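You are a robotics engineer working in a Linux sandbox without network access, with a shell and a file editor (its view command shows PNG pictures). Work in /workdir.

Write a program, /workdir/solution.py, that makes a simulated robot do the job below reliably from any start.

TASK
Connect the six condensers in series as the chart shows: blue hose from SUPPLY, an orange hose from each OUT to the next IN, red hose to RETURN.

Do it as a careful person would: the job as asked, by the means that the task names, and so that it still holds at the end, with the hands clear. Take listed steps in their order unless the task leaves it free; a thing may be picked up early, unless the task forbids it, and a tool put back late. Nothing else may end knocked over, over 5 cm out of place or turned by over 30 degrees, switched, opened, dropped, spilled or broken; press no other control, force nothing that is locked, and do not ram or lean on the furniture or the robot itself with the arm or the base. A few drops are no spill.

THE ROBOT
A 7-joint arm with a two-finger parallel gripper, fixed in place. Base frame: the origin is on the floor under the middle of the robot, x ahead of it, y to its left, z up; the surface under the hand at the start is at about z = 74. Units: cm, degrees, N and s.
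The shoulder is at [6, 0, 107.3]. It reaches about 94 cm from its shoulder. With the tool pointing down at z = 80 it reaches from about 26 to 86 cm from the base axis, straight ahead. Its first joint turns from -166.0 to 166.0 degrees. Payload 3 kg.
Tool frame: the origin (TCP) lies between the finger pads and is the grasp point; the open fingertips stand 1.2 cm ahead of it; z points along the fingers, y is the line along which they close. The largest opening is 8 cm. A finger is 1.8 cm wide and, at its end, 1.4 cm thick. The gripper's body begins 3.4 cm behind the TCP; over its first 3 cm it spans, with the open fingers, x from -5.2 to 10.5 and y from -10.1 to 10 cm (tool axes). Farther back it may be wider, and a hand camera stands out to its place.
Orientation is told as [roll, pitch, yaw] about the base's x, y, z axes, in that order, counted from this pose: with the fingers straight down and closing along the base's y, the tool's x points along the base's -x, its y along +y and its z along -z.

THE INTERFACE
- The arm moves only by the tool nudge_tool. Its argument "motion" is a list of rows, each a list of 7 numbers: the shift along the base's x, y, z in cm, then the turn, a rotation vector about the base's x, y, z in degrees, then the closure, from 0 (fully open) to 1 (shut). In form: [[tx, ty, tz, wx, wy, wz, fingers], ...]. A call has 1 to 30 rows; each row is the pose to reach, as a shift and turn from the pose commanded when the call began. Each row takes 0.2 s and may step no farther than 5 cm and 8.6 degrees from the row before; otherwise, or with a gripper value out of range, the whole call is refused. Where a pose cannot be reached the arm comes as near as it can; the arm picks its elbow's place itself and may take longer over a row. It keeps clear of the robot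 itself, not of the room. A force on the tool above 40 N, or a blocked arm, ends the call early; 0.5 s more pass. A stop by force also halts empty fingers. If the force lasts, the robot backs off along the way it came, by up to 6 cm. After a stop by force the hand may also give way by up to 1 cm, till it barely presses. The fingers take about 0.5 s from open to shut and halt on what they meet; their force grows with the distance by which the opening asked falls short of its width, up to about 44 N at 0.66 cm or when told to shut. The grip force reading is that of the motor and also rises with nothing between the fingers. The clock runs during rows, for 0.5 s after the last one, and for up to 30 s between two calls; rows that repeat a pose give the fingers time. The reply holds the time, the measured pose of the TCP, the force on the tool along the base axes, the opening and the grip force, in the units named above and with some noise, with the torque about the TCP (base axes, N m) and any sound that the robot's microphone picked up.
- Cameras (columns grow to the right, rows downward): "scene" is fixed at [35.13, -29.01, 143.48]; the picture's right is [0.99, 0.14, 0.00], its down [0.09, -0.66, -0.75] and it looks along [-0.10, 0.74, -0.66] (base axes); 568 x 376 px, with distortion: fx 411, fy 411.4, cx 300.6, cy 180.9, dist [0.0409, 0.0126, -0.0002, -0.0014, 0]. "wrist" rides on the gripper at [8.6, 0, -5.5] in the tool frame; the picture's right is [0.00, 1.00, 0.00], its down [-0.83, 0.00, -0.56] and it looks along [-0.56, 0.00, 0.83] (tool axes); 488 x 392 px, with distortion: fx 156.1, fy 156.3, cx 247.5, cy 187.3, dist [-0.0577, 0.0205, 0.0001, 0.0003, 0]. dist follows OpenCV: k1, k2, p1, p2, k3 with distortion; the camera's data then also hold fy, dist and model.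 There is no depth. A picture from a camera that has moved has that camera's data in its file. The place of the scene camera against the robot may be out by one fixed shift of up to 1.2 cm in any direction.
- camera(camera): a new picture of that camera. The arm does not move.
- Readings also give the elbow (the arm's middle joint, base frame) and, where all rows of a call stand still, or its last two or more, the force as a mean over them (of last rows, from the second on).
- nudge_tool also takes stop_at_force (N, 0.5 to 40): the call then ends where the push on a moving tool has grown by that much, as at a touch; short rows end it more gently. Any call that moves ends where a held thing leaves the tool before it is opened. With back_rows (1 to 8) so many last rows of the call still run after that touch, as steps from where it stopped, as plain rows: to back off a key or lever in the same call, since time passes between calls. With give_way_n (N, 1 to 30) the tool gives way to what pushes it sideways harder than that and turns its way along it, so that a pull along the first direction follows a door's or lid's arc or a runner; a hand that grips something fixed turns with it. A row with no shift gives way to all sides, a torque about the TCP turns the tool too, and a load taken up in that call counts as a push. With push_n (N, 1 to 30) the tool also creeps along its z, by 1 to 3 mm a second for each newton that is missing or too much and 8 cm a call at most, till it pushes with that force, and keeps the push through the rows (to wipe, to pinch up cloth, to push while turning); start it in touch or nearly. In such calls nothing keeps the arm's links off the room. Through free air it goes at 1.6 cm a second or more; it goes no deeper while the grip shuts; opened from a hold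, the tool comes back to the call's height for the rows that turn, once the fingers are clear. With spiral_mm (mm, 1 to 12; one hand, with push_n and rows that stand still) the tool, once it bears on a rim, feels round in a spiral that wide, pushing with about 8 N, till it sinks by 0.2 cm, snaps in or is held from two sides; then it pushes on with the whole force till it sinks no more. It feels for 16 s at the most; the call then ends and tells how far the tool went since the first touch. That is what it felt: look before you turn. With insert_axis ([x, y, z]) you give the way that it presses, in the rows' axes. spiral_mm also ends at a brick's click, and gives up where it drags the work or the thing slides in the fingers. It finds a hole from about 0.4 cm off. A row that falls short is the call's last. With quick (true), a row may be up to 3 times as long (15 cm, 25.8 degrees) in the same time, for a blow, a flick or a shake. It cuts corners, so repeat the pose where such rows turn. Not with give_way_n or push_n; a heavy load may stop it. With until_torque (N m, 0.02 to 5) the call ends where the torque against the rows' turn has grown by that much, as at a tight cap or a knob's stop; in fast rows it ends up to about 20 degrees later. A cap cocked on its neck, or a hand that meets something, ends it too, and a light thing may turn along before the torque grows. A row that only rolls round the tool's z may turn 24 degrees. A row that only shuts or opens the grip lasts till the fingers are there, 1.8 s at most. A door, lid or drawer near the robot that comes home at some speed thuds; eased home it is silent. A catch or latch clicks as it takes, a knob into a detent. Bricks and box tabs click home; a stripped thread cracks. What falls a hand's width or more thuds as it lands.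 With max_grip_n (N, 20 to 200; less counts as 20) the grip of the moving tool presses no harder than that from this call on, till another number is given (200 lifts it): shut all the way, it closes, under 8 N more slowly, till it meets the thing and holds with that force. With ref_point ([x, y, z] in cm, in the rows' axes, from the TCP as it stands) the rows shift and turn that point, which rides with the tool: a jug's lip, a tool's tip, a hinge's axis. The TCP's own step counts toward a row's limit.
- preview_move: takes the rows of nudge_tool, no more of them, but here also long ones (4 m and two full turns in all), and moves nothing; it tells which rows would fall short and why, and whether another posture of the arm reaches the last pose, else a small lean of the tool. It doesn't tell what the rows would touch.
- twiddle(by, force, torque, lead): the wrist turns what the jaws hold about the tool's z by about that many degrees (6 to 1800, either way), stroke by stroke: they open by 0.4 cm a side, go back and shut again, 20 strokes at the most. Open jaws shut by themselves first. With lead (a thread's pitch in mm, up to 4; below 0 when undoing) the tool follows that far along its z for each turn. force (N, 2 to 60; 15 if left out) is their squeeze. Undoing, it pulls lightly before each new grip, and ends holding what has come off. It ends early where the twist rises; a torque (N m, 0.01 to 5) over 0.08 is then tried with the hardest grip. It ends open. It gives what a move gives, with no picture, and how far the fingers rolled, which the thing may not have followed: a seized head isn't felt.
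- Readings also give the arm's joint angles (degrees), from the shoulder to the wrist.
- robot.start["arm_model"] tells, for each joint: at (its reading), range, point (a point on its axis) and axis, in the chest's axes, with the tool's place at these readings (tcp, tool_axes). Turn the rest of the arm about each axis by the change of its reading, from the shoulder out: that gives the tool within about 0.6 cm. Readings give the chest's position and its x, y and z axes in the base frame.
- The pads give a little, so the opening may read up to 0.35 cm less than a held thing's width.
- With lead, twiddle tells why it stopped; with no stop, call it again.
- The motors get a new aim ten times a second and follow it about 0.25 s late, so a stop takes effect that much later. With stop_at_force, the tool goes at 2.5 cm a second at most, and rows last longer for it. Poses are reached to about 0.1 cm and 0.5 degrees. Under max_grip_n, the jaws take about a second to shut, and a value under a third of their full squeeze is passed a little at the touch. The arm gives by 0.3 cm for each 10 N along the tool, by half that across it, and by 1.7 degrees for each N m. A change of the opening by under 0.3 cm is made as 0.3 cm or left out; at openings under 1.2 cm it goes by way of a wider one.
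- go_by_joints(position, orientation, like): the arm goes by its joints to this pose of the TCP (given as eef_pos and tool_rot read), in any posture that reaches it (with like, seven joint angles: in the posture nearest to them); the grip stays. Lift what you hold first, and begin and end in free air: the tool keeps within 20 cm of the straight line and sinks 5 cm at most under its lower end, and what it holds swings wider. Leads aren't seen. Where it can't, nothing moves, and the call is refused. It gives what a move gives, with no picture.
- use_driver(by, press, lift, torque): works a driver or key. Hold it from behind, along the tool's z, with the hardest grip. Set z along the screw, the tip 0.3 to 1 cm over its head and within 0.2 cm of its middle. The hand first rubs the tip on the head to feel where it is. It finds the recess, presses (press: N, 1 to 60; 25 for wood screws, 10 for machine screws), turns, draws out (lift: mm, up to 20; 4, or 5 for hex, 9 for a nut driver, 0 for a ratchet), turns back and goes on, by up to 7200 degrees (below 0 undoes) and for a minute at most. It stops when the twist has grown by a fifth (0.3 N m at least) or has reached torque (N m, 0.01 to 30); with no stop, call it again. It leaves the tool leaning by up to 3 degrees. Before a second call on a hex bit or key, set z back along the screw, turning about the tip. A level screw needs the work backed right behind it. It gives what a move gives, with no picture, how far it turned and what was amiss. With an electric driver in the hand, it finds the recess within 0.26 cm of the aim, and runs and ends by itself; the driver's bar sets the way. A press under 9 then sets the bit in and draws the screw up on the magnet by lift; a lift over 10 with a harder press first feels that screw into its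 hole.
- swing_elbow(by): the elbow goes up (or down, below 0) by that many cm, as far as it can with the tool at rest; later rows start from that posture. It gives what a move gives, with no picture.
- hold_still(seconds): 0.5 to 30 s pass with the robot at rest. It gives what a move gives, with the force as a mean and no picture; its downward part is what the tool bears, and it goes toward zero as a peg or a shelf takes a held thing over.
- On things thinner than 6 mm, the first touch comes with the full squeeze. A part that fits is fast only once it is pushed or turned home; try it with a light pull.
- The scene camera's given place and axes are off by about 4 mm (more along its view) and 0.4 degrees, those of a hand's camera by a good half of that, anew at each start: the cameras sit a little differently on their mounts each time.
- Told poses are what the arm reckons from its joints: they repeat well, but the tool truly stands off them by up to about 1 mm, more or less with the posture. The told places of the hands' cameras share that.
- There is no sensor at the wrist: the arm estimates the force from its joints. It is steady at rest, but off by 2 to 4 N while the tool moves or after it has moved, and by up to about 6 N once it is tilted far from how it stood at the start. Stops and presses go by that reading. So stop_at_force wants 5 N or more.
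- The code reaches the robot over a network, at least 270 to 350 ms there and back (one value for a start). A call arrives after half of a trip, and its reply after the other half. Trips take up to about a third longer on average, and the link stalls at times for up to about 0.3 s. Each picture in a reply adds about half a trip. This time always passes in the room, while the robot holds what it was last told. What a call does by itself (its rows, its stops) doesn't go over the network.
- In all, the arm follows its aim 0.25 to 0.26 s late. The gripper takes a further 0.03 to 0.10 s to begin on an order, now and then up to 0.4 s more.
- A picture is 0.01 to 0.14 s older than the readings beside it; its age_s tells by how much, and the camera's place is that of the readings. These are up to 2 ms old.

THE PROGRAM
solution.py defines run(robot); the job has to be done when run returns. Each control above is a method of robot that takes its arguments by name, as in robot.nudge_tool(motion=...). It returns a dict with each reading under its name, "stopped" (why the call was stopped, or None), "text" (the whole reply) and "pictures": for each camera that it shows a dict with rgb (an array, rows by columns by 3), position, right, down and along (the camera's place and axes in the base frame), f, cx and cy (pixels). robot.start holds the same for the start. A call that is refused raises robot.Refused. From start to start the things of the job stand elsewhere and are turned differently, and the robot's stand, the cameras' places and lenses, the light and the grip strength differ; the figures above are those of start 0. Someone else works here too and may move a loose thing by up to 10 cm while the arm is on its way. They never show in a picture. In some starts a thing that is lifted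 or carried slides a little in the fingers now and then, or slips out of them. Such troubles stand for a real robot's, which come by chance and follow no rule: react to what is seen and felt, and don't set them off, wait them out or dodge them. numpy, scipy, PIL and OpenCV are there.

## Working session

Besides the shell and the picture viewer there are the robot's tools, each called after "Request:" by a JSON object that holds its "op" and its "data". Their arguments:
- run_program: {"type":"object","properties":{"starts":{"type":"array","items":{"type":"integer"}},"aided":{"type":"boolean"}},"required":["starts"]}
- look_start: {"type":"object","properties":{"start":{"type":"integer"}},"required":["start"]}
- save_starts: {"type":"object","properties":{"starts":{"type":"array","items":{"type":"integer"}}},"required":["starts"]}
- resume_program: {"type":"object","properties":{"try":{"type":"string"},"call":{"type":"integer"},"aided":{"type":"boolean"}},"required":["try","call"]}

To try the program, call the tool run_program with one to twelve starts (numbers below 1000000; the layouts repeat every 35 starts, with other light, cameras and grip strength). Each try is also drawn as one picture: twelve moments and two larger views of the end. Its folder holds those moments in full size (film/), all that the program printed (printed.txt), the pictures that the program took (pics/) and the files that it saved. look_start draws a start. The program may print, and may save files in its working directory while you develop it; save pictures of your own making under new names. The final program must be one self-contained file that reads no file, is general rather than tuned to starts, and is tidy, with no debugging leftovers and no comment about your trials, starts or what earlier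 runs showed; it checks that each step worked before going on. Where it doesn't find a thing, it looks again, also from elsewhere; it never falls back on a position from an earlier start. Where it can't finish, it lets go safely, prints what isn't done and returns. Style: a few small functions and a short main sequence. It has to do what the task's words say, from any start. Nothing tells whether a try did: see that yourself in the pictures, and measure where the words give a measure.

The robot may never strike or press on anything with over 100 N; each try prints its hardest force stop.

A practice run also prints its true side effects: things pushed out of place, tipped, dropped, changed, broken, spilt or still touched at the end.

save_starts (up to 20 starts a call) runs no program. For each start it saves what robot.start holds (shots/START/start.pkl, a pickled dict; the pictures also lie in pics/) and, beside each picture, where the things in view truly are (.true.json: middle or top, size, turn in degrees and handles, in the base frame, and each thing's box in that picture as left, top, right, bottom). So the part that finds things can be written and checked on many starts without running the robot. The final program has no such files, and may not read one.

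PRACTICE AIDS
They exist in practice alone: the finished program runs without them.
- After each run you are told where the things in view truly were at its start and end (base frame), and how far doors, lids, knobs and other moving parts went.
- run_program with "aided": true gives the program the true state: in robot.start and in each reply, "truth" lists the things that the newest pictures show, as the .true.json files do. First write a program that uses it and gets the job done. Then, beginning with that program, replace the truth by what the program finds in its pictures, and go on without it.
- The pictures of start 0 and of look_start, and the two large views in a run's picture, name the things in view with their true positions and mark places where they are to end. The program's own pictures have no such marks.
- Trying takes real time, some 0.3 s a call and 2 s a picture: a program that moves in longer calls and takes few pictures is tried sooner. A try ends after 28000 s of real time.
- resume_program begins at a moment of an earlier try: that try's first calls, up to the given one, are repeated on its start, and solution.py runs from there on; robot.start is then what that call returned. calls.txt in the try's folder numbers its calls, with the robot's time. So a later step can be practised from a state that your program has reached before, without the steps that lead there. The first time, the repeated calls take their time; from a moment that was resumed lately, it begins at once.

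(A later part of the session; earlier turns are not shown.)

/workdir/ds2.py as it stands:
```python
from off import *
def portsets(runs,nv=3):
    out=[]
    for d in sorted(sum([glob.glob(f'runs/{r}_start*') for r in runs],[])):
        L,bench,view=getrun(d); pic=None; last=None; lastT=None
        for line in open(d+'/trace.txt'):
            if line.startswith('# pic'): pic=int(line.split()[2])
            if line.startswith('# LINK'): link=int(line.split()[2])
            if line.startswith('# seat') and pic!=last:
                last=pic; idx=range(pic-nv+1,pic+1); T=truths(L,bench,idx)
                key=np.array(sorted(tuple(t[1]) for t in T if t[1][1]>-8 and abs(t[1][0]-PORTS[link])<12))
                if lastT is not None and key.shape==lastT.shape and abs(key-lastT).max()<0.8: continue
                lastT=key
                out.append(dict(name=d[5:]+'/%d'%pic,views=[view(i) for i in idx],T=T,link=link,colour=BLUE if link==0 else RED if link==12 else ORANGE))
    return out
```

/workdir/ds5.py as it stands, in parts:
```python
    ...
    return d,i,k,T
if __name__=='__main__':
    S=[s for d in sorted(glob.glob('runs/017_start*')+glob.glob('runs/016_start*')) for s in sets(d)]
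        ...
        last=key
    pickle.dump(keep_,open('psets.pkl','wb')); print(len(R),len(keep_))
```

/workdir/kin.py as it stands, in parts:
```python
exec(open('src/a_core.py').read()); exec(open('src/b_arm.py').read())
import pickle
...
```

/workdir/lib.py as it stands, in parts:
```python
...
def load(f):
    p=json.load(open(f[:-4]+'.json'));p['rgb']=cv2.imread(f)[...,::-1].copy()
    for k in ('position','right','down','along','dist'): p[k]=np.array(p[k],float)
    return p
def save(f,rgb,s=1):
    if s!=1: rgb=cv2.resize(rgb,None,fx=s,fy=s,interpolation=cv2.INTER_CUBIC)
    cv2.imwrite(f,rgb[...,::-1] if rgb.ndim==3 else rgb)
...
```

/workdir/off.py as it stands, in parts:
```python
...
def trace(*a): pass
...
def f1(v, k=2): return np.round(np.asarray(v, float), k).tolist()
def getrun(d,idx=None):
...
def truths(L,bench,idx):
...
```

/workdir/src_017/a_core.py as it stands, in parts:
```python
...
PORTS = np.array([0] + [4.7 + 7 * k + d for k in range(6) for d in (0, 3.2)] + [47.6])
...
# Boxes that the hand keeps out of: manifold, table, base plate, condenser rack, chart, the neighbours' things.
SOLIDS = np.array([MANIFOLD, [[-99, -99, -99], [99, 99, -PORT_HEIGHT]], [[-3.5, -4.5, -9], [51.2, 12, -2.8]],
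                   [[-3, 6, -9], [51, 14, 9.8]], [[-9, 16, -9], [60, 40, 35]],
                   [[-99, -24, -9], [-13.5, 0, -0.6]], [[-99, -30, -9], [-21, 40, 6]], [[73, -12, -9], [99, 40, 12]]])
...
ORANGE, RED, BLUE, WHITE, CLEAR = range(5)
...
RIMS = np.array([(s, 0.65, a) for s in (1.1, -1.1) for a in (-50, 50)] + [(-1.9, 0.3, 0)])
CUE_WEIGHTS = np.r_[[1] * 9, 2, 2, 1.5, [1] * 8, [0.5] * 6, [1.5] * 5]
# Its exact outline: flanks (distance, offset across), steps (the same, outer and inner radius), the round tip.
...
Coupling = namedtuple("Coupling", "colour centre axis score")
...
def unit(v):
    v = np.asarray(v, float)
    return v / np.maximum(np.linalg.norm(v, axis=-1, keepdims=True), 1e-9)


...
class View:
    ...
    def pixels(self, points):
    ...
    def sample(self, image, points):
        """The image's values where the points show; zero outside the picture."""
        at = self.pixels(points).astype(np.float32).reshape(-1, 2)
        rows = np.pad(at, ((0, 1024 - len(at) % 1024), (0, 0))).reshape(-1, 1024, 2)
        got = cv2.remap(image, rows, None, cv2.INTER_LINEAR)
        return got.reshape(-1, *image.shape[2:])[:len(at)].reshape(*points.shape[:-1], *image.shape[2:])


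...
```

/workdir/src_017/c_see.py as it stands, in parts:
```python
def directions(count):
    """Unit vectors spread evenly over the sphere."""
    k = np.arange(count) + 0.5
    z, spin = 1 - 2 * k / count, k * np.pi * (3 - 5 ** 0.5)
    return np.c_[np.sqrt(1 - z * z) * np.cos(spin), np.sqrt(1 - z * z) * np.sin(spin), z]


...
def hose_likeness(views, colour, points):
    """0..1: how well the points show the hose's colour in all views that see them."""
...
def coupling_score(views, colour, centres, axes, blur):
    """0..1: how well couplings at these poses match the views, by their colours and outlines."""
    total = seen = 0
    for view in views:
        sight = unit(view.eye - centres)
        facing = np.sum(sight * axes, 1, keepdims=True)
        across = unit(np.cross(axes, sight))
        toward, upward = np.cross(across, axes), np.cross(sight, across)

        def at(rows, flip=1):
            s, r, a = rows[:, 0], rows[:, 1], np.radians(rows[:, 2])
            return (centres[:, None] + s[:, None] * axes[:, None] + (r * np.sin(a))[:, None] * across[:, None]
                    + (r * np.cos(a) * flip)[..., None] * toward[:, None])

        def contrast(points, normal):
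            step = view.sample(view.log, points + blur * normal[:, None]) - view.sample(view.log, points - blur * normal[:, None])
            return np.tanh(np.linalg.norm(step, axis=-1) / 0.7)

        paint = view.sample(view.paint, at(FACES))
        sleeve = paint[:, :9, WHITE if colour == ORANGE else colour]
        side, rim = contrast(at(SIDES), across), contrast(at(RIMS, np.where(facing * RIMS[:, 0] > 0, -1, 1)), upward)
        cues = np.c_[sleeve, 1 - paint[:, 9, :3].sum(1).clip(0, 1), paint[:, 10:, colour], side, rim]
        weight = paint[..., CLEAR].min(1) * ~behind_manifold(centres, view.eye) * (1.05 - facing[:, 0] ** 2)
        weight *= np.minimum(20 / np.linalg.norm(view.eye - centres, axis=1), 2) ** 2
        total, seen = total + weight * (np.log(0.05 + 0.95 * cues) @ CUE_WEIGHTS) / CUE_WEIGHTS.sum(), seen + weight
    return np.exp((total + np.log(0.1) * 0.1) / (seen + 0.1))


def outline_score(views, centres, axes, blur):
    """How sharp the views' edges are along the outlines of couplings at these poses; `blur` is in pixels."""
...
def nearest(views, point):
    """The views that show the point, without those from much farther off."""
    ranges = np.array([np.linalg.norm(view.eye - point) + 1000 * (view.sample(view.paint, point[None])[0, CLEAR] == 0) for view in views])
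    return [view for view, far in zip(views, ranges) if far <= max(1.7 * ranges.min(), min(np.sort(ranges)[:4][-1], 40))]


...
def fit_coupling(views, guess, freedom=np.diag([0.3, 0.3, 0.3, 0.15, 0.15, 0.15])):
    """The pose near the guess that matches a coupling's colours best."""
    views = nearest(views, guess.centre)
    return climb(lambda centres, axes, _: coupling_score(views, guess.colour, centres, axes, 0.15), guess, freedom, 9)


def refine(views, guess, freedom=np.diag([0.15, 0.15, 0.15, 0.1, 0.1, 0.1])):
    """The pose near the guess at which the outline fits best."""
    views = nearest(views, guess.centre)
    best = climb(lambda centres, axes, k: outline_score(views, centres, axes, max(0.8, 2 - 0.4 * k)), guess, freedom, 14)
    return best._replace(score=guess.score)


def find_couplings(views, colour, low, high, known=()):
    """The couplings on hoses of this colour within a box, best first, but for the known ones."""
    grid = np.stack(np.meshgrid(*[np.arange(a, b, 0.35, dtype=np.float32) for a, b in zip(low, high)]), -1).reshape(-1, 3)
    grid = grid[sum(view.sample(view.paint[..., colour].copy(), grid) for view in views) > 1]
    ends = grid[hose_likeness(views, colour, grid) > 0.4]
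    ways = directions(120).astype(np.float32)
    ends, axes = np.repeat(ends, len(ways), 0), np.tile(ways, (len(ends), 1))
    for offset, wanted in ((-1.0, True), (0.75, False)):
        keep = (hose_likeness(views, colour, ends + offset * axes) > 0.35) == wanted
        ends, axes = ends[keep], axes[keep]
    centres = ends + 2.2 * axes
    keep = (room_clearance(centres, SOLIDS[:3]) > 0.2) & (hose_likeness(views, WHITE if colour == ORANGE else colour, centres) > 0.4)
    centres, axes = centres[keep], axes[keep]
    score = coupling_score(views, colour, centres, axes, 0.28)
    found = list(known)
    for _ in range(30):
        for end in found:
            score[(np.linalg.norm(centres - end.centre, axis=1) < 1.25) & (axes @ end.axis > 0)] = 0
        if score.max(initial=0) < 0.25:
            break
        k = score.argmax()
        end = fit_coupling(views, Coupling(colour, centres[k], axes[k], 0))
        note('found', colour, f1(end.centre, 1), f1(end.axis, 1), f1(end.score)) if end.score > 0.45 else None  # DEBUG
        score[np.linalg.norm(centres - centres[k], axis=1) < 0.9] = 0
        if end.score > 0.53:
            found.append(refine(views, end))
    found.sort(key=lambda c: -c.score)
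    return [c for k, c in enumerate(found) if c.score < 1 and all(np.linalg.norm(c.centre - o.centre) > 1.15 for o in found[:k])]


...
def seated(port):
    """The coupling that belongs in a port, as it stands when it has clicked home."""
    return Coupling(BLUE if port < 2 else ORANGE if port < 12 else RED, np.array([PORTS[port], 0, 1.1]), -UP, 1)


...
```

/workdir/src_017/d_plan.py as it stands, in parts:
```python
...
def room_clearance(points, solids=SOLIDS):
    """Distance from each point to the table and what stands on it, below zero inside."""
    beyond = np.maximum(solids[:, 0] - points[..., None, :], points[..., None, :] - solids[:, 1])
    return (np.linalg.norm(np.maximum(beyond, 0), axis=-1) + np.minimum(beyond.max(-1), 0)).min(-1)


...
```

```bash
cd /workdir && cat > t12.py <<'E'
from off import *
from multiprocessing import Pool
GR=np.array([(s,a) for s in np.linspace(-.8,.8,5) for a in (-45,-22,0,22,45)])
def feats(views,end):
    F=[];W=[];cols=[]
    for v in nearest(views,end.centre):
        sight=unit(v.eye-end.centre); across=unit(np.cross(end.axis,sight)); toward=np.cross(across,end.axis)
        a=np.radians(GR[:,1:]); P=end.centre+GR[:,:1]*end.axis+.62*(np.sin(a)*across+np.cos(a)*toward)
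        if v.sample(v.paint,P)[:,CLEAR].min()<.5: continue
        g=v.sample(v.log,P).reshape(5,5,3)
        rough=np.sqrt(((g-g.mean(0))**2).mean())
        F.append([rough, v.sample(v.paint,P)[:,ORANGE].mean()]); cols.append(g.mean((0,1)))
    F=np.array(F);cols=np.array(cols)
    if len(F)<2: return [1,1,1,1,0]
    o=outline_score(nearest(views,end.centre),end.centre[None],end.axis[None],.8)[0]
    return [np.median(F[:,0]),np.sort(F[:,0])[:2].mean(),np.median(abs(cols-np.median(cols,0))),o,np.median(cols[:,1])]
def find(views,colour,low,high,known):
    grid = np.stack(np.meshgrid(*[np.arange(a, b, 0.35, dtype=np.float32) for a, b in zip(low, high)]), -1).reshape(-1, 3)
    grid = grid[sum(view.sample(view.paint[..., colour].copy(), grid) for view in views) > 1]
    ends = grid[hose_likeness(views, colour, grid) > 0.4]
    ways = directions(120).astype(np.float32); ways=ways[ways[:,2]<-.4]
    ends, axes = np.repeat(ends, len(ways), 0), np.tile(ways, (len(ends), 1))
    for offset, wanted in ((-1.0, True), (0.75, False)):
        keep = (hose_likeness(views, colour, ends + offset * axes) > 0.35) == wanted
        ends, axes = ends[keep], axes[keep]
    centres = ends + 2.2 * axes
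    keep = (room_clearance(centres, SOLIDS[:3]) > 0.2) & (hose_likeness(views, WHITE if colour == ORANGE else colour, centres) > 0.3)&(centres[:,2]<4.5)
    centres, axes = centres[keep], axes[keep]
    score = coupling_score(views, colour, centres, axes, 0.28)
    found=list(known)
    for _ in range(20):
        for end in found:
            score[(np.linalg.norm(centres - end.centre, axis=1) < 1.25) & (axes @ end.axis > 0)] = 0
        if score.max(initial=0) < 0.2: break
        k = score.argmax()
        end = fit_coupling(views, Coupling(colour, centres[k], axes[k], 0))
        score[np.linalg.norm(centres - centres[k], axis=1) < 0.9] = 0
        if end.score > 0.4: found.append(refine(views, end))
    return found[len(known):]
def work(a):
    d,i,k,T=a
    L,bench,view=getrun(d); views=[view(j) for j in range(i,i+5)]
    posts=[seated(j) for j in range(k+1)]
    ends=find(views,ORANGE,[PORTS[k]-9,-9,-4.7],[PORTS[k]+14,6,7.5],posts)
    return d,i,k,T,[(tuple(e),feats(views,e)) for e in ends if min(np.linalg.norm(e.centre-p.centre) for p in posts)>1.3]
if __name__=='__main__':
    cv2.setNumThreads(1)
    R=Pool(2).map(work,pickle.load(open('psets.pkl','rb')),1)
    pickle.dump(R,open('t12.pkl','wb'))
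E
time OMP_NUM_THREADS=1 OPENBLAS_NUM_THREADS=1 python t12.py; cat > t13.py <<'E'
from off import *
R=pickle.load(open('t12.pkl','rb'))
tp=[];fp=[]
for d,i,k,T,E in R:
    near=[t for t in T if t[0]=='orange' and -9<t[1][0]-PORTS[k]<14 and t[1][1]>-9 and t[2][2]>.5 and not (abs(t[1][1])<.3 and abs(t[1][2]-1.05)<.3)]
    got=False
    for e,f in E:
        e=Coupling(*e)
        if e.axis[2]>-.45 or e.centre[2]>4.5: continue
        dd=min([np.linalg.norm(t[1]-e.centre) for t in T]+[9])
        if dd<.7: tp.append([e.score,*f,dd]); got=True
        elif dd>1.6: fp.append([e.score,*f,*(e.centre-[PORTS[k],0,0]),e.axis[2],int(d.split('start')[1]),i])
    if not got: print('miss',d,i,[(f1(t[1]-[PORTS[k],0,0],1)) for t in near])
tp=np.array(tp);fp=np.array(fp); np.set_printoptions(precision=2,suppress=True,linewidth=150)
print(len(tp),len(fp))
for q in (0,5,25,50,75,95,100): print(q,np.percentile(tp,q,axis=0),np.percentile(fp[:,:6],q,axis=0))
print(tp[np.argsort(tp[:,0])][:12]); print(fp[np.argsort(-fp[:,0])][:22])
E
python t13.py
```

```text
miss runs/017_start0 44 []
miss runs/017_start13 104 [[2.7, 3.1, -0.8]]
miss runs/017_start13 110 [[3.8, 1.8, 1.1]]
miss runs/017_start13 115 [[2.7, 3.0, -0.1]]
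miss runs/017_start13 120 [[3.3, 2.6, 0.7]]
miss runs/017_start13 130 [[3.0, 2.4, 0.7]]
miss runs/017_start13 135 [[2.7, 2.6, 0.6]]
miss runs/017_start13 145 [[3.5, 2.4, 1.0]]
miss runs/017_start13 150 [[2.8, 2.5, 0.7]]
miss runs/017_start13 160 [[2.5, 2.9, 0.2]]
miss runs/017_start2 134 [[-3.6, -7.9, 10.1], [4.3, -8.2, 10.4], [13.0, -7.9, 10.3]]
miss runs/017_start3 126 []
miss runs/017_start4 54 []
miss runs/017_start5 54 []
miss runs/017_start9 44 [[2.8, -4.7, -3.3], [7.4, -4.8, -3.3], [4.0, -4.6, -3.2]]
miss runs/017_start9 49 [[3.0, 3.1, -1.4]]
miss runs/017_start9 54 [[2.2, 3.1, -1.3]]
miss runs/017_start9 59 [[-0.7, 3.0, -0.8]]
miss runs/017_start9 95 []
114 524
0 [0.42 0.01 0.01 0.01 0.87 4.69 0.13] [0.4  0.02 0.01 0.   0.6  4.21]
5 [0.52 0.01 0.01 0.02 0.95 4.73 0.16] [0.43 0.07 0.04 0.03 0.67 4.41]
25 [0.59 0.02 0.01 0.04 1.1  4.89 0.22] [0.46 0.12 0.08 0.05 0.77 4.58]
50 [0.66 0.02 0.02 0.06 1.22 4.96 0.24] [0.49 0.14 0.1  0.08 0.86 4.68]
75 [0.7  0.03 0.02 0.09 1.4  5.05 0.29] [0.51 0.17 0.12 0.12 0.92 4.8 ]
95 [0.79 0.07 0.04 0.14 1.57 5.17 0.48] [0.57 0.23 0.17 0.19 1.11 4.92]
100 [0.83 0.1  0.08 0.16 1.69 5.26 0.67] [0.74 0.32 0.28 0.3  1.44 5.07]
[[0.42 0.08 0.06 0.06 0.87 4.89 0.26]
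 [0.45 0.04 0.02 0.09 1.07 5.08 0.47]
 [0.47 0.07 0.06 0.14 0.96 4.9  0.24]
 [0.49 0.1  0.06 0.08 0.99 4.73 0.21]
 [0.51 0.07 0.04 0.03 0.9  4.91 0.67]
 [0.52 0.06 0.04 0.11 1.04 4.89 0.57]
 [0.52 0.08 0.04 0.07 1.14 5.07 0.52]
 [0.53 0.02 0.02 0.02 1.39 5.02 0.27]
 [0.54 0.09 0.08 0.06 0.97 4.87 0.5 ]
 [0.54 0.04 0.03 0.1  1.19 4.95 0.18]
 [0.54 0.09 0.03 0.01 0.88 4.72 0.4 ]
 [0.55 0.08 0.05 0.02 1.18 5.   0.65]]
[[  0.74   0.02   0.01   0.03   1.31   5.03   5.55  -0.59   2.05  -0.99   5.    54.  ]
 [  0.72   0.03   0.02   0.03   1.31   4.84   6.04  -0.63   1.95  -0.97  19.   149.  ]
 [  0.71   0.03   0.02   0.03   1.31   4.84   6.04  -0.63   1.95  -0.97  19.   149.  ]
 [  0.7    0.03   0.02   0.04   1.19   4.92   6.84  -0.54   1.93  -0.95   9.    95.  ]
 [  0.7    0.02   0.02   0.04   1.35   4.97   5.58  -1.1    2.03  -0.99   0.    44.  ]
 [  0.69   0.02   0.02   0.04   1.35   4.97   5.58  -1.1    2.03  -0.99   0.    44.  ]
 [  0.68   0.02   0.01   0.03   1.31   5.03   5.55  -0.59   2.05  -0.99   5.    54.  ]
 [  0.68   0.02   0.01   0.03   1.31   5.03   5.55  -0.59   2.05  -0.99   5.    54.  ]
 [  0.68   0.02   0.01   0.04   1.13   4.81   5.81  -0.46   2.04  -0.99   4.    54.  ]
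 [  0.68   0.03   0.02   0.04   1.19   4.92   6.84  -0.54   1.93  -0.95   9.    95.  ]
 [  0.68   0.02   0.01   0.04   1.13   4.81   5.81  -0.46   2.04  -0.99   4.    54.  ]
 [  0.67   0.03   0.02   0.03   1.31   4.84   6.04  -0.63   1.95  -0.97  19.   149.  ]
 [  0.66   0.02   0.01   0.07   1.44   5.07   5.76  -0.22   2.    -0.98   3.   126.  ]
 [  0.65   0.02   0.02   0.04   1.35   4.97   5.58  -1.1    2.03  -0.99   0.    44.  ]
 [  0.64   0.24   0.18   0.14   0.92   4.68   5.16  -7.36  -1.42  -0.67   1.   163.  ]
 [  0.63   0.02   0.01   0.07   1.44   5.07   5.76  -0.22   2.    -0.98   3.   126.  ]
 [  0.63   0.25   0.17   0.14   0.86   4.59  -1.48  -7.1    3.09  -0.55  13.   160.  ]
 [  0.63   0.15   0.14   0.03   0.78   4.68  -9.26  -8.45   4.22  -0.7    5.   120.  ]
 [  0.61   0.31   0.26   0.05   1.27   4.9   -2.28  -5.65  -1.71  -0.52   1.   115.  ]
 [  0.6    0.3    0.22   0.09   1.18   4.87  -1.34  -6.29  -1.39  -0.49   1.   110.  ]
 [  0.59   0.27   0.23   0.04   1.27   4.87  -1.8   -4.92  -2.24  -0.69   1.   115.  ]
 [  0.59   0.13   0.11   0.14   1.08   4.95   5.35  -1.16   4.43  -0.8    1.   163.  ]]
real	2m18.002s
user	4m29.296s
sys	0m1.125s
```

```bash
cd /workdir && cat ef5.py ds3.py | head -70; cat t9.py | head -40
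```

```text
from off import *
D=pickle.load(open('inhand.pkl','rb'))
pitch=lambda a: np.degrees(np.arctan2(a[0],a[2]))
D=[d for d in D if d['k']==1]
for d in D:
    d['view']=View(d['picture'],Bench(*d['bench']),d['mount']); d['a0']=unit(d['a0']*[1,0,1]); d['c0']=d['c0']*[1,0,1]
    d['perp']=np.array([d['a0'][2],0,-d['a0'][0]]); d['ct']=d['c']-.1*d['a0']; d['st']=d['name'].split('/')[0]
bias={s:np.median([d['ct']-d['c0'] for d in D if d['st']==s],0) for s in {d['st'] for d in D}}
def est(d,lam,wc,sig=(0.3,0.25,6)):
    views=[d['view']]; at,frame=d['at'],d['frame']
    guess=Coupling(d['colour'],at+frame@d['c0'],frame@d['a0'],0)
    side=frame[:,1]; normal=np.cross(side,guess.axis)
    def score(centres,axes,k):
        off=centres-guess.centre
        surprise=np.log1p((off@guess.axis/sig[0])**2)+np.log1p((off@normal/sig[1])**2)+np.log1p((axes@normal/np.radians(sig[2]))**2)+(off@side/0.2)**2
        return outline_score(views,centres,axes,max(0.8,2-0.3*k))+wc*coupling_score(views,guess.colour,centres,axes,0.15)-lam*surprise
    g=np.array(list(product(np.arange(-1,1.01,.1),np.arange(-.6,1.01,.2),np.radians(range(-15,16,5)))))
    centres=guess.centre+g[:,:1]*guess.axis+g[:,1:2]*normal; axes=unit(guess.axis+g[:,2:]*normal)
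    k=score(centres,axes,2).argmax()
    free=np.array([[*guess.axis*.12,0,0,0],[*normal*.2,0,0,0],[*side*.1,0,0,0],[0,0,0,*normal*.08]])
    b=climb(lambda c,a,k:score(c,a,k+2),guess._replace(centre=centres[k],axis=axes[k]),free,9)
    return (b.centre-at)@frame,b.axis@frame
def report(name,R):
    E=np.array([[(d['ct']-bias[d['st']]-c)@d['a0'],(d['ct']-bias[d['st']]-c)@d['perp'],min(abs(pitch(a)-pitch(d['a'])),abs(pitch(a)-pitch(d['alt'])))] for d,(c,a) in zip(D,R)])
    print(name,'med',f1(np.median(abs(E),0)),'p90',f1(np.percentile(abs(E),90,axis=0)),'bad slide/perp/pitch',(abs(E)>[.25,.3,5]).sum(0),flush=True)
    return E
if __name__=='__main__':
    report('prior',[(d['c0'],d['a0']) for d in D])
    report('old',[(d['c1'],np.array([np.sin(np.radians(d['p1'])),0,np.cos(np.radians(d['p1']))])) for d in D])
    for lam,wc in ((0.02,0),(0.05,0),(0.02,.7),(0.05,.7),(0.1,.7),(0.05,2)):
        report((lam,wc),[est(d,lam,wc) for d in D])
from off import *
import re,ast
def build(runs):
    out=[]
    for d in sorted(sum([glob.glob(f'runs/{r}_start*') for r in runs],[])):
        L,bench,view=getrun(d); pic=None; k=0; held=None; table=None
        for line in open(d+'/trace.txt'):
            if line.startswith('# pic'): pic=int(line.split()[2])
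            if line.startswith('# grasp'): table='True' in line
            if line.startswith('# held'): k=0; held=[np.array(ast.literal_eval(x)) for x in re.findall(r'\[[^\]]*\]',line)]
            if line.startswith('# in hand'):
                k+=1
                vs=[np.array(ast.literal_eval(x)) for x in re.findall(r'\[[^\]]*\]',line)]
                T=sorted(truths(L,bench,[pic]),key=lambda t:np.linalg.norm(t[1]-L[pic]['at']))
                if not T or np.linalg.norm(T[0][1]-L[pic]['at'])>2.5: continue
                at,fr=L[pic]['at'],L[pic]['frame']
                a=-T[0][2]@fr; alt=(-T[0][2]*[-1,-1,1])@fr; c=(T[0][1]-at)@fr
                out.append(dict(name=d[5:]+'/%d'%pic,picture=view(pic).picture,bench=(bench.origin,bench.yaw),mount=L[-1]['mount'],at=at,frame=fr,colour={'blue':BLUE,'red':RED,'orange':ORANGE}[T[0][0]],c0=held[0],a0=held[1],c=c,a=a,alt=alt,gap=L[pic]['gap'],k=k,table=table,c1=vs[2],p1=float(line.split()[-2])))
    return out
if __name__=='__main__':
    D=build(sys.argv[1:]); pickle.dump(D,open('inhand.pkl','wb')); print(len(D),sum(d['k']==1 for d in D))
    pitch=lambda a: np.degrees(np.arctan2(a[0],a[2]))
    for d in D:
        if d['k']>1: continue
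        a0=unit(d['a0']*[1,0,1]); perp=np.array([a0[2],0,-a0[0]]); c=d['c']-.1*a0
        print(d['name'][4:].replace('start',''),d['colour'],'T' if d['table'] else 'M','p0 %.0f p1 %.0f true %.0f/%.0f'%(pitch(a0),d['p1'],pitch(d['a']),pitch(d['alt'])),'slide %.2f perp %.2f y %.2f | vis %.2f %.2f %.2f'%((c-d['c0'])@a0,(c-d['c0'])@perp,c[1],(c-d['c1'])@a0,(c-d['c1'])@perp,(c-d['c1'])[1]))
from ds2 import *
for d in portsets(['015']):
    col,link,V=d['colour'],d['link'],d['views']; u=PORTS[link+1]
    known=[seated(col,k) for k in range(link+1)]
    cs=find_couplings(V,col,[u-14,-14,-4.7],[u+14,7,10],known)
    T=[t for t in d['T'] if t[0]==['orange','red','blue'][col] and min(np.linalg.norm(t[1]-k.centre) for k in known)>.6 and t[1][1]>-14 and abs(t[1][0]-u)<14]
    def es(c): return float(outline_score(V,c.centre[None],c.axis[None],0.8)[0])
    tr=[]
    for t in T:
        m=[c for c in cs if np.linalg.norm(c.centre-t[1])<.7]
        tr.append((f1(t[1],0),(f1(m[0].score),f1(es(m[0]))) if m else 'MISS'))
    fa=[(f1(c.score),f1(es(c))) for c in cs if min([np.linalg.norm(c.centre-t[1]) for t in d['T']])>=.7]
    print(d['name'][4:],link,'TRUE',tr,'FALSE',fa[:6])
```

```bash
cd /workdir && python - <<'E'
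s=open('src/c_see.py').read()
s=s.replace("""        cues = np.c_[sleeve, 1 - paint[:, 9, :3].sum(1).clip(0, 1), paint[:, 10:, colour], side, rim]
""","""        rough = view.sample(view.log, at(SLEEVE)).reshape(-1, 3, 5, 3).var(2).mean((1, 2))
        cues = np.c_[sleeve, 1 - paint[:, 9, :3].sum(1).clip(0, 1), paint[:, 10:, colour], side, rim, np.exp(-rough / (0.6 * blur) ** 2)]
""")
open('src/c_see.py','w').write(s)
s=open('src/a_core.py').read()
s=s.replace("CUE_WEIGHTS = np.r_[[1] * 9, 2, 2, 1.5, [1] * 8, [0.5] * 6, [1.5] * 5]","SLEEVE = np.array([(s, 0.62, a) for a in (-35, 0, 35) for s in np.linspace(-0.8, 0.8, 5)])\nCUE_WEIGHTS = np.r_[[1] * 9, 2, 2, 1.5, [1] * 8, [0.5] * 6, [1.5] * 5, 6]")
open('src/a_core.py','w').write(s)
E
export OMP_NUM_THREADS=1 OPENBLAS_NUM_THREADS=1; sed -i 's/if end.score > 0.4: found/if end.score > 0.35: found/' t12.py; time python t12.py; python t13.py
```

```text
miss runs/017_start0 44 []
miss runs/017_start13 104 [[2.7, 3.1, -0.8]]
miss runs/017_start13 110 [[3.8, 1.8, 1.1]]
miss runs/017_start13 115 [[2.7, 3.0, -0.1]]
miss runs/017_start13 120 [[3.3, 2.6, 0.7]]
miss runs/017_start13 130 [[3.0, 2.4, 0.7]]
miss runs/017_start13 135 [[2.7, 2.6, 0.6]]
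miss runs/017_start13 145 [[3.5, 2.4, 1.0]]
miss runs/017_start13 150 [[2.8, 2.5, 0.7]]
miss runs/017_start13 160 [[2.5, 2.9, 0.2]]
miss runs/017_start2 134 [[-3.6, -7.9, 10.1], [4.3, -8.2, 10.4], [13.0, -7.9, 10.3]]
miss runs/017_start3 126 []
miss runs/017_start4 54 []
miss runs/017_start5 54 []
miss runs/017_start9 44 [[2.8, -4.7, -3.3], [7.4, -4.8, -3.3], [4.0, -4.6, -3.2]]
miss runs/017_start9 49 [[3.0, 3.1, -1.4]]
miss runs/017_start9 54 [[2.2, 3.1, -1.3]]
miss runs/017_start9 59 [[-0.7, 3.0, -0.8]]
miss runs/017_start9 95 []
139 474
0 [0.37 0.01 0.01 0.02 0.78 4.51 0.13] [0.37 0.02 0.01 0.   0.54 4.2 ]
5 [0.49 0.01 0.01 0.02 0.94 4.72 0.14] [0.4  0.06 0.04 0.03 0.68 4.44]
25 [0.62 0.02 0.01 0.04 1.1  4.87 0.21] [0.43 0.1  0.07 0.06 0.75 4.6 ]
50 [0.68 0.02 0.02 0.06 1.17 4.96 0.24] [0.45 0.13 0.09 0.09 0.84 4.67]
75 [0.72 0.03 0.02 0.09 1.36 5.03 0.28] [0.48 0.15 0.11 0.12 0.92 4.81]
95 [0.79 0.05 0.03 0.14 1.48 5.13 0.34] [0.53 0.2  0.15 0.22 1.08 4.95]
100 [0.84 0.11 0.07 0.16 1.69 5.26 0.66] [0.77 0.36 0.29 0.28 1.44 5.08]
[[0.37 0.09 0.07 0.06 0.78 4.87 0.53]
 [0.43 0.08 0.06 0.07 0.88 4.88 0.42]
 [0.45 0.03 0.02 0.07 1.17 4.87 0.18]
 [0.45 0.11 0.06 0.09 0.91 4.73 0.57]
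 [0.46 0.1  0.06 0.13 1.01 4.51 0.16]
 [0.48 0.1  0.06 0.08 0.99 4.73 0.21]
 [0.49 0.05 0.03 0.07 1.06 5.13 0.66]
 [0.49 0.04 0.03 0.07 1.16 4.99 0.62]
 [0.5  0.01 0.01 0.02 1.05 4.73 0.25]
 [0.51 0.02 0.01 0.08 1.13 4.97 0.16]
 [0.51 0.02 0.02 0.06 1.26 5.1  0.41]
 [0.52 0.06 0.04 0.07 1.18 5.1  0.42]]
[[  0.77   0.02   0.01   0.03   1.31   5.03   5.55  -0.59   2.05  -0.99   5.    54.  ]
 [  0.76   0.02   0.01   0.03   1.31   5.03   5.55  -0.59   2.05  -0.99   5.    54.  ]
 [  0.74   0.03   0.02   0.03   1.31   4.84   6.04  -0.63   1.95  -0.97  19.   149.  ]
 [  0.72   0.02   0.02   0.04   1.35   4.97   5.58  -1.1    2.03  -0.99   0.    44.  ]
 [  0.72   0.03   0.02   0.04   1.19   4.92   6.84  -0.54   1.93  -0.95   9.    95.  ]
 [  0.72   0.03   0.02   0.04   1.19   4.92   6.85  -0.54   1.93  -0.95   9.    95.  ]
 [  0.72   0.02   0.02   0.04   1.35   4.97   5.58  -1.1    2.03  -0.99   0.    44.  ]
 [  0.71   0.03   0.02   0.03   1.31   4.84   6.04  -0.63   1.95  -0.97  19.   149.  ]
 [  0.71   0.02   0.01   0.04   1.13   4.81   5.81  -0.46   2.04  -0.99   4.    54.  ]
 [  0.7    0.02   0.01   0.04   1.13   4.81   5.81  -0.46   2.04  -0.99   4.    54.  ]
 [  0.7    0.02   0.01   0.03   1.31   5.03   5.55  -0.59   2.05  -0.99   5.    54.  ]
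 [  0.7    0.02   0.01   0.04   1.13   4.81   5.81  -0.47   2.04  -0.99   4.    54.  ]
 [  0.69   0.02   0.01   0.07   1.44   5.07   5.76  -0.22   2.    -0.98   3.   126.  ]
 [  0.66   0.03   0.02   0.03   1.31   4.84   6.04  -0.63   1.95  -0.97  19.   149.  ]
 [  0.61   0.02   0.01   0.07   1.44   5.07   5.76  -0.22   2.    -0.98   3.   126.  ]
 [  0.57   0.11   0.09   0.04   1.17   5.08  -6.53  -8.13  -3.5   -0.73   0.    44.  ]
 [  0.55   0.18   0.13   0.17   0.97   4.6   -9.08  -5.09   3.95  -0.88   5.   120.  ]
 [  0.55   0.11   0.09   0.1    1.04   4.95  -8.55  -3.59   2.88  -0.54   1.   115.  ]
 [  0.54   0.13   0.11   0.14   1.08   4.96   5.36  -1.14   4.43  -0.8    1.   163.  ]
 [  0.54   0.13   0.11   0.17   1.05   4.87   5.31  -1.08   4.43  -0.82   1.   169.  ]
 [  0.53   0.15   0.12   0.17   0.84   4.79  -7.82  -0.11   4.28  -0.89  19.   116.  ]
 [  0.53   0.13   0.12   0.06   1.08   4.81   4.96  -0.53   4.39  -0.81   1.   163.  ]]
real	2m45.670s
user	5m26.542s
sys	0m1.012s
```

```bash
cd /workdir && python - <<'E'
s=open('src/c_see.py').read()
s=s.replace("""        rough = view.sample(view.log, at(SLEEVE)).reshape(-1, 3, 5, 3).var(2).mean((1, 2))
        cues = np.c_[sleeve, 1 - paint[:, 9, :3].sum(1).clip(0, 1), paint[:, 10:, colour], side, rim, np.exp(-rough / (0.6 * blur) ** 2)]
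""","""        cues = np.c_[sleeve, 1 - paint[:, 9, :3].sum(1).clip(0, 1), paint[:, 10:, colour], side, rim]
        rough = view.sample(view.log, at(SLEEVE)).reshape(-1, 3, 5, 3).std(2).mean((1, 2))
        match = np.log(0.05 + 0.95 * cues) @ CUE_WEIGHTS / CUE_WEIGHTS.sum() - 0.5 / blur * np.clip(rough - 0.03, 0, 0.2)
""").replace("total + weight * (np.log(0.05 + 0.95 * cues) @ CUE_WEIGHTS) / CUE_WEIGHTS.sum(), seen + weight","total + weight * match, seen + weight")
open('src/c_see.py','w').write(s)
s=open('src/a_core.py').read()
s=s.replace("[1.5] * 5, 6]","[1.5] * 5]")
open('src/a_core.py','w').write(s)
E
cat > t14.py <<'E'
from off import *
L,bench,view=getrun('runs/017_start9'); V=[view(j) for j in range(44,49)]
for i in range(44,49):
    print([(f1(t[1]),f1(t[2])) for t in truths(L,bench,[i]) if t[2][2]>.5 and t[1][1]<-3])
t=[t for t in truths(L,bench,[46]) if t[2][2]>.5 and t[1][1]<-3][0]
for a in (-t[2],-t[2]*[-1,-1,1]):
    e=fit_coupling(V,Coupling(ORANGE,t[1],a,0)); print(e)
ims=[]
for v in V:
    p=v.pixels(t[1]).astype(int); ims.append(cv2.resize(np.pad(v.picture['rgb'],((50,50),(50,50),(0,0)))[p[1]:p[1]+100,p[0]:p[0]+100],None,fx=2.8,fy=2.8,interpolation=cv2.INTER_CUBIC))
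save('v/a.png',grid(ims,5))
E
python t14.py
```

```text
[([10.51, -4.61, -3.2], [-0.08, -0.46, 0.88])]
[([10.71, -4.69, -3.3], [0.01, -0.56, 0.83])]
[([15.31, -4.81, -3.3], [0.18, -0.53, 0.83])]
[([11.85, -4.59, -3.2], [-0.07, -0.43, 0.9])]
[([11.85, -4.59, -3.2], [-0.07, -0.43, 0.9])]
Coupling(colour=0, centre=array([15.30373871, -4.24974684, -3.11820019]), axis=array([ 0.15786382,  0.67930003, -0.71668018]), score=np.float64(0.40473359221717486))
Coupling(colour=0, centre=array([15.49489255, -3.98878104, -3.51595404]), axis=array([-0.14765694, -0.97460513,  0.16835162]), score=np.float64(0.3208443752121244))
```

View /workdir/v/a.png

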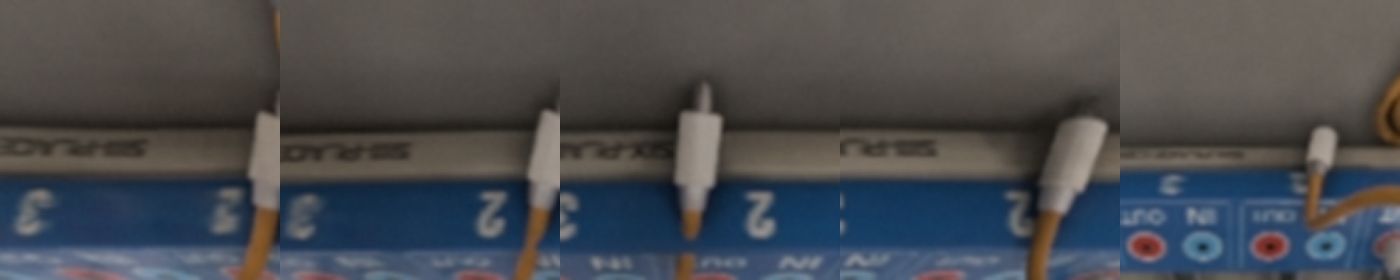

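```bash
cd /workdir && cat > t14.py <<'E'
from off import *
L,bench,view=getrun('runs/017_start3')
# profile: for views far apart, edge pixel rows -> rays in the n-z plane
V=[view(j) for j in (3,4,5,6,7,8,9,17,18,19,20,21,16,15)]
ims=[]
for j in (2,4,9,18,20):
    v=view(j); u=np.clip(v.eye[0],5,45)
    im=cv2.resize(v.picture['rgb'],None,fx=4,fy=4,interpolation=cv2.INTER_CUBIC)
    for (n,z),c in (((-3.1,0),(255,0,0)),((-3.1,-2.8),(255,255,0)),((-3.7,-2.8),(0,255,0)),((-3.7,-4.8),(0,255,255)),((2,0),(255,0,255))):
        for du in (-3,0,3):
            p=v.pixels(np.array([u+du,n,z]))*4+1.5; cv2.circle(im,tuple(p.astype(int).tolist()),2,c,-1)
    p=(v.pixels(np.array([u,-2.5,-2]))*4).astype(int); ims.append(im[max(p[1]-150,0):p[1]+150,p[0]-140:p[0]+140]); print(f1(v.eye))
save('v/a.png',grid(ims,5))
E
python t14.py
```

```text
[39.66, -21.83, 20.51]
[34.02, -12.27, 8.48]
[19.53, -21.2, 19.79]
[8.35, -17.13, 5.47]
[9.83, -16.84, 17.42]
```

View /workdir/v/a.png

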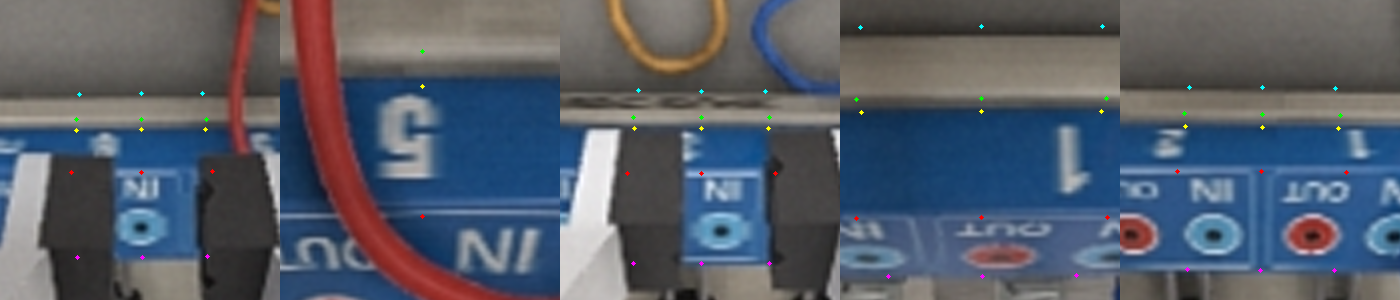

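```bash
cd /workdir && export OMP_NUM_THREADS=1 OPENBLAS_NUM_THREADS=1; sed -i 's/\[\[-3.5, -4.5, -9\], \[51.2, 12, -2.8\]\]/[[-3.5, -3.6, -9], [51.2, 12, -2.9]]/' src/a_core.py; sed -i 's/if end.score > 0.35: found/if end.score > 0.3: found/; s/< 0.2: break/< 0.15: break/' t12.py; time python t12.py; python t13.py | grep -v "start13" | cut -c1-110
```

```text
miss runs/017_start0 44 []
miss runs/017_start2 134 [[-3.6, -7.9, 10.1], [4.3, -8.2, 10.4], [13.0, -7.9, 10.3]]
miss runs/017_start3 126 []
miss runs/017_start4 54 []
miss runs/017_start5 54 []
miss runs/017_start9 44 [[2.8, -4.7, -3.3], [7.4, -4.8, -3.3], [4.0, -4.6, -3.2]]
miss runs/017_start9 49 [[3.0, 3.1, -1.4]]
miss runs/017_start9 54 [[2.2, 3.1, -1.3]]
miss runs/017_start9 59 [[-0.7, 3.0, -0.8]]
miss runs/017_start9 64 [[1.6, 0.7, 1.0]]
miss runs/017_start9 95 []
135 450
0 [0.4  0.01 0.01 0.02 0.91 4.51 0.13] [0.32 0.02 0.01 0.   0.58 4.13]
5 [0.48 0.01 0.01 0.02 0.96 4.72 0.14] [0.34 0.06 0.04 0.03 0.67 4.39]
25 [0.6  0.02 0.01 0.04 1.14 4.88 0.21] [0.37 0.1  0.07 0.05 0.76 4.59]
50 [0.65 0.02 0.02 0.06 1.19 4.96 0.24] [0.4  0.13 0.09 0.08 0.84 4.67]
75 [0.69 0.03 0.02 0.09 1.37 5.04 0.28] [0.42 0.15 0.11 0.13 0.91 4.81]
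95 [0.77 0.05 0.03 0.14 1.48 5.14 0.31] [0.48 0.2  0.15 0.22 1.1  4.95]
100 [0.83 0.1  0.06 0.16 1.69 5.26 0.6 ] [0.74 0.31 0.28 0.3  1.44 5.07]
[[0.4  0.1  0.06 0.09 0.91 4.72 0.6 ]
 [0.4  0.07 0.03 0.16 0.96 4.9  0.2 ]
 [0.42 0.1  0.06 0.07 0.99 4.73 0.21]
 [0.42 0.1  0.06 0.13 1.01 4.51 0.16]
 [0.43 0.08 0.03 0.02 1.15 5.02 0.58]
 [0.46 0.07 0.03 0.06 1.19 5.13 0.26]
 [0.47 0.02 0.01 0.08 1.16 4.93 0.28]
 [0.49 0.03 0.02 0.12 1.22 5.13 0.31]
 [0.5  0.02 0.02 0.02 1.29 5.04 0.44]
 [0.5  0.03 0.02 0.11 1.03 4.88 0.3 ]
 [0.51 0.03 0.02 0.08 1.17 4.92 0.23]
 [0.51 0.02 0.01 0.1  1.19 4.88 0.14]]
[[  0.74   0.02   0.01   0.03   1.31   5.03   5.55  -0.59   2.05  -0.99   5.    54.  ]
 [  0.74   0.02   0.01   0.03   1.32   5.03   5.55  -0.59   2.05  -0.99   5.    54.  ]
 [  0.73   0.02   0.01   0.03   1.31   5.03   5.55  -0.59   2.05  -0.99   5.    54.  ]
 [  0.72   0.03   0.02   0.03   1.31   4.84   6.04  -0.63   1.95  -0.97  19.   149.  ]
 [  0.7    0.02   0.02   0.04   1.35   4.97   5.58  -1.1    2.03  -0.99   0.    44.  ]
 [  0.69   0.02   0.02   0.04   1.35   4.97   5.58  -1.1    2.03  -0.99   0.    44.  ]
 [  0.69   0.03   0.02   0.04   1.19   4.92   6.85  -0.53   1.93  -0.95   9.    95.  ]
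 [  0.69   0.03   0.02   0.03   1.31   4.84   6.04  -0.63   1.94  -0.97  19.   149.  ]
 [  0.68   0.02   0.01   0.04   1.13   4.81   5.81  -0.46   2.04  -0.99   4.    54.  ]
 [  0.68   0.02   0.01   0.04   1.13   4.81   5.81  -0.46   2.04  -0.99   4.    54.  ]
 [  0.67   0.03   0.02   0.03   1.31   4.84   6.04  -0.63   1.95  -0.97  19.   149.  ]
 [  0.67   0.03   0.02   0.04   1.19   4.92   6.85  -0.54   1.93  -0.95   9.    95.  ]
 [  0.66   0.02   0.01   0.07   1.44   5.07   5.76  -0.22   2.    -0.98   3.   126.  ]
 [  0.65   0.03   0.02   0.03   1.31   4.84   6.04  -0.63   1.95  -0.97  19.   149.  ]
 [  0.63   0.02   0.01   0.07   1.44   5.07   5.76  -0.22   2.    -0.98   3.   126.  ]
 [  0.58   0.02   0.01   0.04   1.11   4.81   5.81  -0.53   2.05  -0.99   4.    54.  ]
 [  0.54   0.12   0.12   0.01   0.85   4.39 -10.09  -8.37  -3.74  -0.8    9.    95.  ]
 [  0.5    0.18   0.13   0.17   0.97   4.59  -9.07  -5.08   3.97  -0.88   5.   120.  ]
 [  0.49   0.09   0.06   0.1    1.     4.96  -8.75  -3.4    2.7   -0.61   1.   115.  ]
 [  0.49   0.15   0.12   0.17   0.84   4.79  -7.82  -0.11   4.28  -0.89  19.   116.  ]
 [  0.49   0.13   0.11   0.14   1.08   4.95   5.36  -1.16   4.43  -0.8    1.   163.  ]
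 [  0.48   0.12   0.07   0.06   0.8    4.54  -9.61  -6.91  -4.98  -0.72   9.    95.  ]]
real	2m43.794s
user	5m23.895s
sys	0m0.841s
```

```bash
cd /workdir && export OMP_NUM_THREADS=1 OPENBLAS_NUM_THREADS=1; sed -i 's/if end.score > 0.53:/if end.score > 0.45:/; s/if score.max(initial=0) < 0.25:/if score.max(initial=0) < 0.18:/' src/c_see.py; cat > t15.py <<'E'
from off import *
import re,ast
from multiprocessing import Pool
def work(d):
    L,bench,view=getrun(d); V=[view(j) for j in range(7,13)]
    T=truths(L,bench,range(7,13)); tp=[];fp=[]
    E=[e for c in (ORANGE,RED,BLUE) for e in find_couplings(V,c,[-18,-33,-4.7],[68,-3,-1])]
    sc=sorted(round(float(e.score),2) for e in E)
    close=[]
    for l in open(d+'/trace.txt'):
        if l.startswith('# pic'): pic=int(l.split()[2])
        if l.startswith('# close'):
            vs=[np.array(ast.literal_eval(x)) for x in re.findall(r'\[[^\]]*\]',l)]
            TT=sorted(truths(L,bench,[pic]),key=lambda t:np.linalg.norm(t[1]-vs[0]))
            if not TT: continue
            col={'blue':BLUE,'red':RED,'orange':ORANGE}[TT[0][0]]
            f=L[pic]['frame']; way=unit(f[:,2]-(f[:,2]@vs[1])*vs[1]); slack = np.eye(3) - 0.7 * np.outer(way, way)
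            near = fit_coupling([view(pic)], Coupling(col,vs[0],vs[1],0), np.kron(np.diag([0.15, 0.05]), slack))
            close.append((d[9:],pic,vs[0][2]>-3.5,f1(np.linalg.norm(TT[0][1]-vs[0])),float(l.split()[-1]),f1(near.score)))
    return d,len(E),sc,close
if __name__=='__main__':
    cv2.setNumThreads(1)
    R=Pool(2).map(work,sorted(glob.glob('runs/017_start*')),1)
    for d,n,sc,c in R: print(d[9:],n,sc[:max(n-11,3)])
    C=sum([r[3] for r in R],[])
    for top in (False,True):
        print(top,'there',sorted(c[5] for c in C if c[2]==top and c[3]<.6)[:14]); print('gone',[c for c in C if c[2]==top and c[3]>=.6])
E
time python t15.py | sed 's/np.True_//g; s/np.False_//g'
```

```text
start0 14 [0.55, 0.56, 0.59]
start1 15 [0.46, 0.64, 0.64, 0.65]
start12 13 [0.68, 0.69, 0.72]
start13 15 [0.46, 0.66, 0.7, 0.73]
start19 13 [0.6, 0.65, 0.69]
start2 14 [0.67, 0.69, 0.77]
start21 14 [0.61, 0.62, 0.66]
start3 15 [0.51, 0.69, 0.7, 0.71]
start4 14 [0.61, 0.65, 0.66]
start5 13 [0.55, 0.66, 0.66]
start8 14 [0.66, 0.66, 0.67]
start9 14 [0.67, 0.68, 0.68]
False there [0.58, 0.75, 0.76, 0.76, 0.77, 0.77, 0.77, 0.77, 0.8, 0.8, 0.8, 0.81, 0.81, 0.82]
gone [('start0', 41, , 8.19, 0.87, 0.87), ('start19', 146, , 8.55, 0.87, 0.87), ('start3', 123, , 26.66, 0.87, 0.87), ('start3', 146, , 19.32, 0.82, 0.28), ('start4', 51, , 8.55, 0.85, 0.85), ('start5', 51, , 15.55, 0.87, 0.87), ('start9', 92, , 36.37, 0.85, 0.85)]
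True there [0.32, 0.51, 0.52, 0.52, 0.54, 0.54, 0.57, 0.57, 0.58, 0.6, 0.61, 0.61, 0.62, 0.63]
gone [('start0', 49, , 9.19, 0.57, 0.19), ('start0', 107, , 2.39, 0.53, 0.28), ('start1', 125, , 3.3, 0.44, 0.25), ('start1', 168, , 3.46, 0.57, 0.56), ('start2', 38, , 1.94, 0.37, 0.24), ('start3', 131, , 9.25, 0.76, 0.76), ('start3', 138, , 7.32, 0.75, 0.67), ('start3', 154, , 15.66, 0.85, 0.29), ('start3', 175, , 10.3, 0.82, 0.25), ('start4', 59, , 9.14, 0.6, 0.57), ('start4', 81, , 1.1, 0.68, 0.48), ('start4', 87, , 1.11, 0.39, 0.4), ('start4', 93, , 1.01, 0.59, 0.5), ('start4', 100, , 0.77, 0.61, 0.59), ('start4', 106, , 1.16, 0.64, 0.63), ('start4', 112, , 0.77, 0.64, 0.64), ('start5', 59, , 8.72, 0.61, 0.61), ('start9', 100, , 10.26, 0.6, 0.57)]
real	1m38.462s
user	3m8.161s
sys	0m1.334s
```

```bash
cd /workdir && ls -t *.py | head -20; grep -l "class Fake\|nudge_tool" *.py
```

```text
t15.py
t12.py
t14.py
t13.py
ds5.py
hv.py
ov.py
sm.py
solution.py
t11.py
t10.py
ds4.py
ef5.py
ds3.py
sv2.py
t9.py
ds2.py
pf.py
ef4.py
exp1.py
base.py
e3.py
e4.py
solution.py
```

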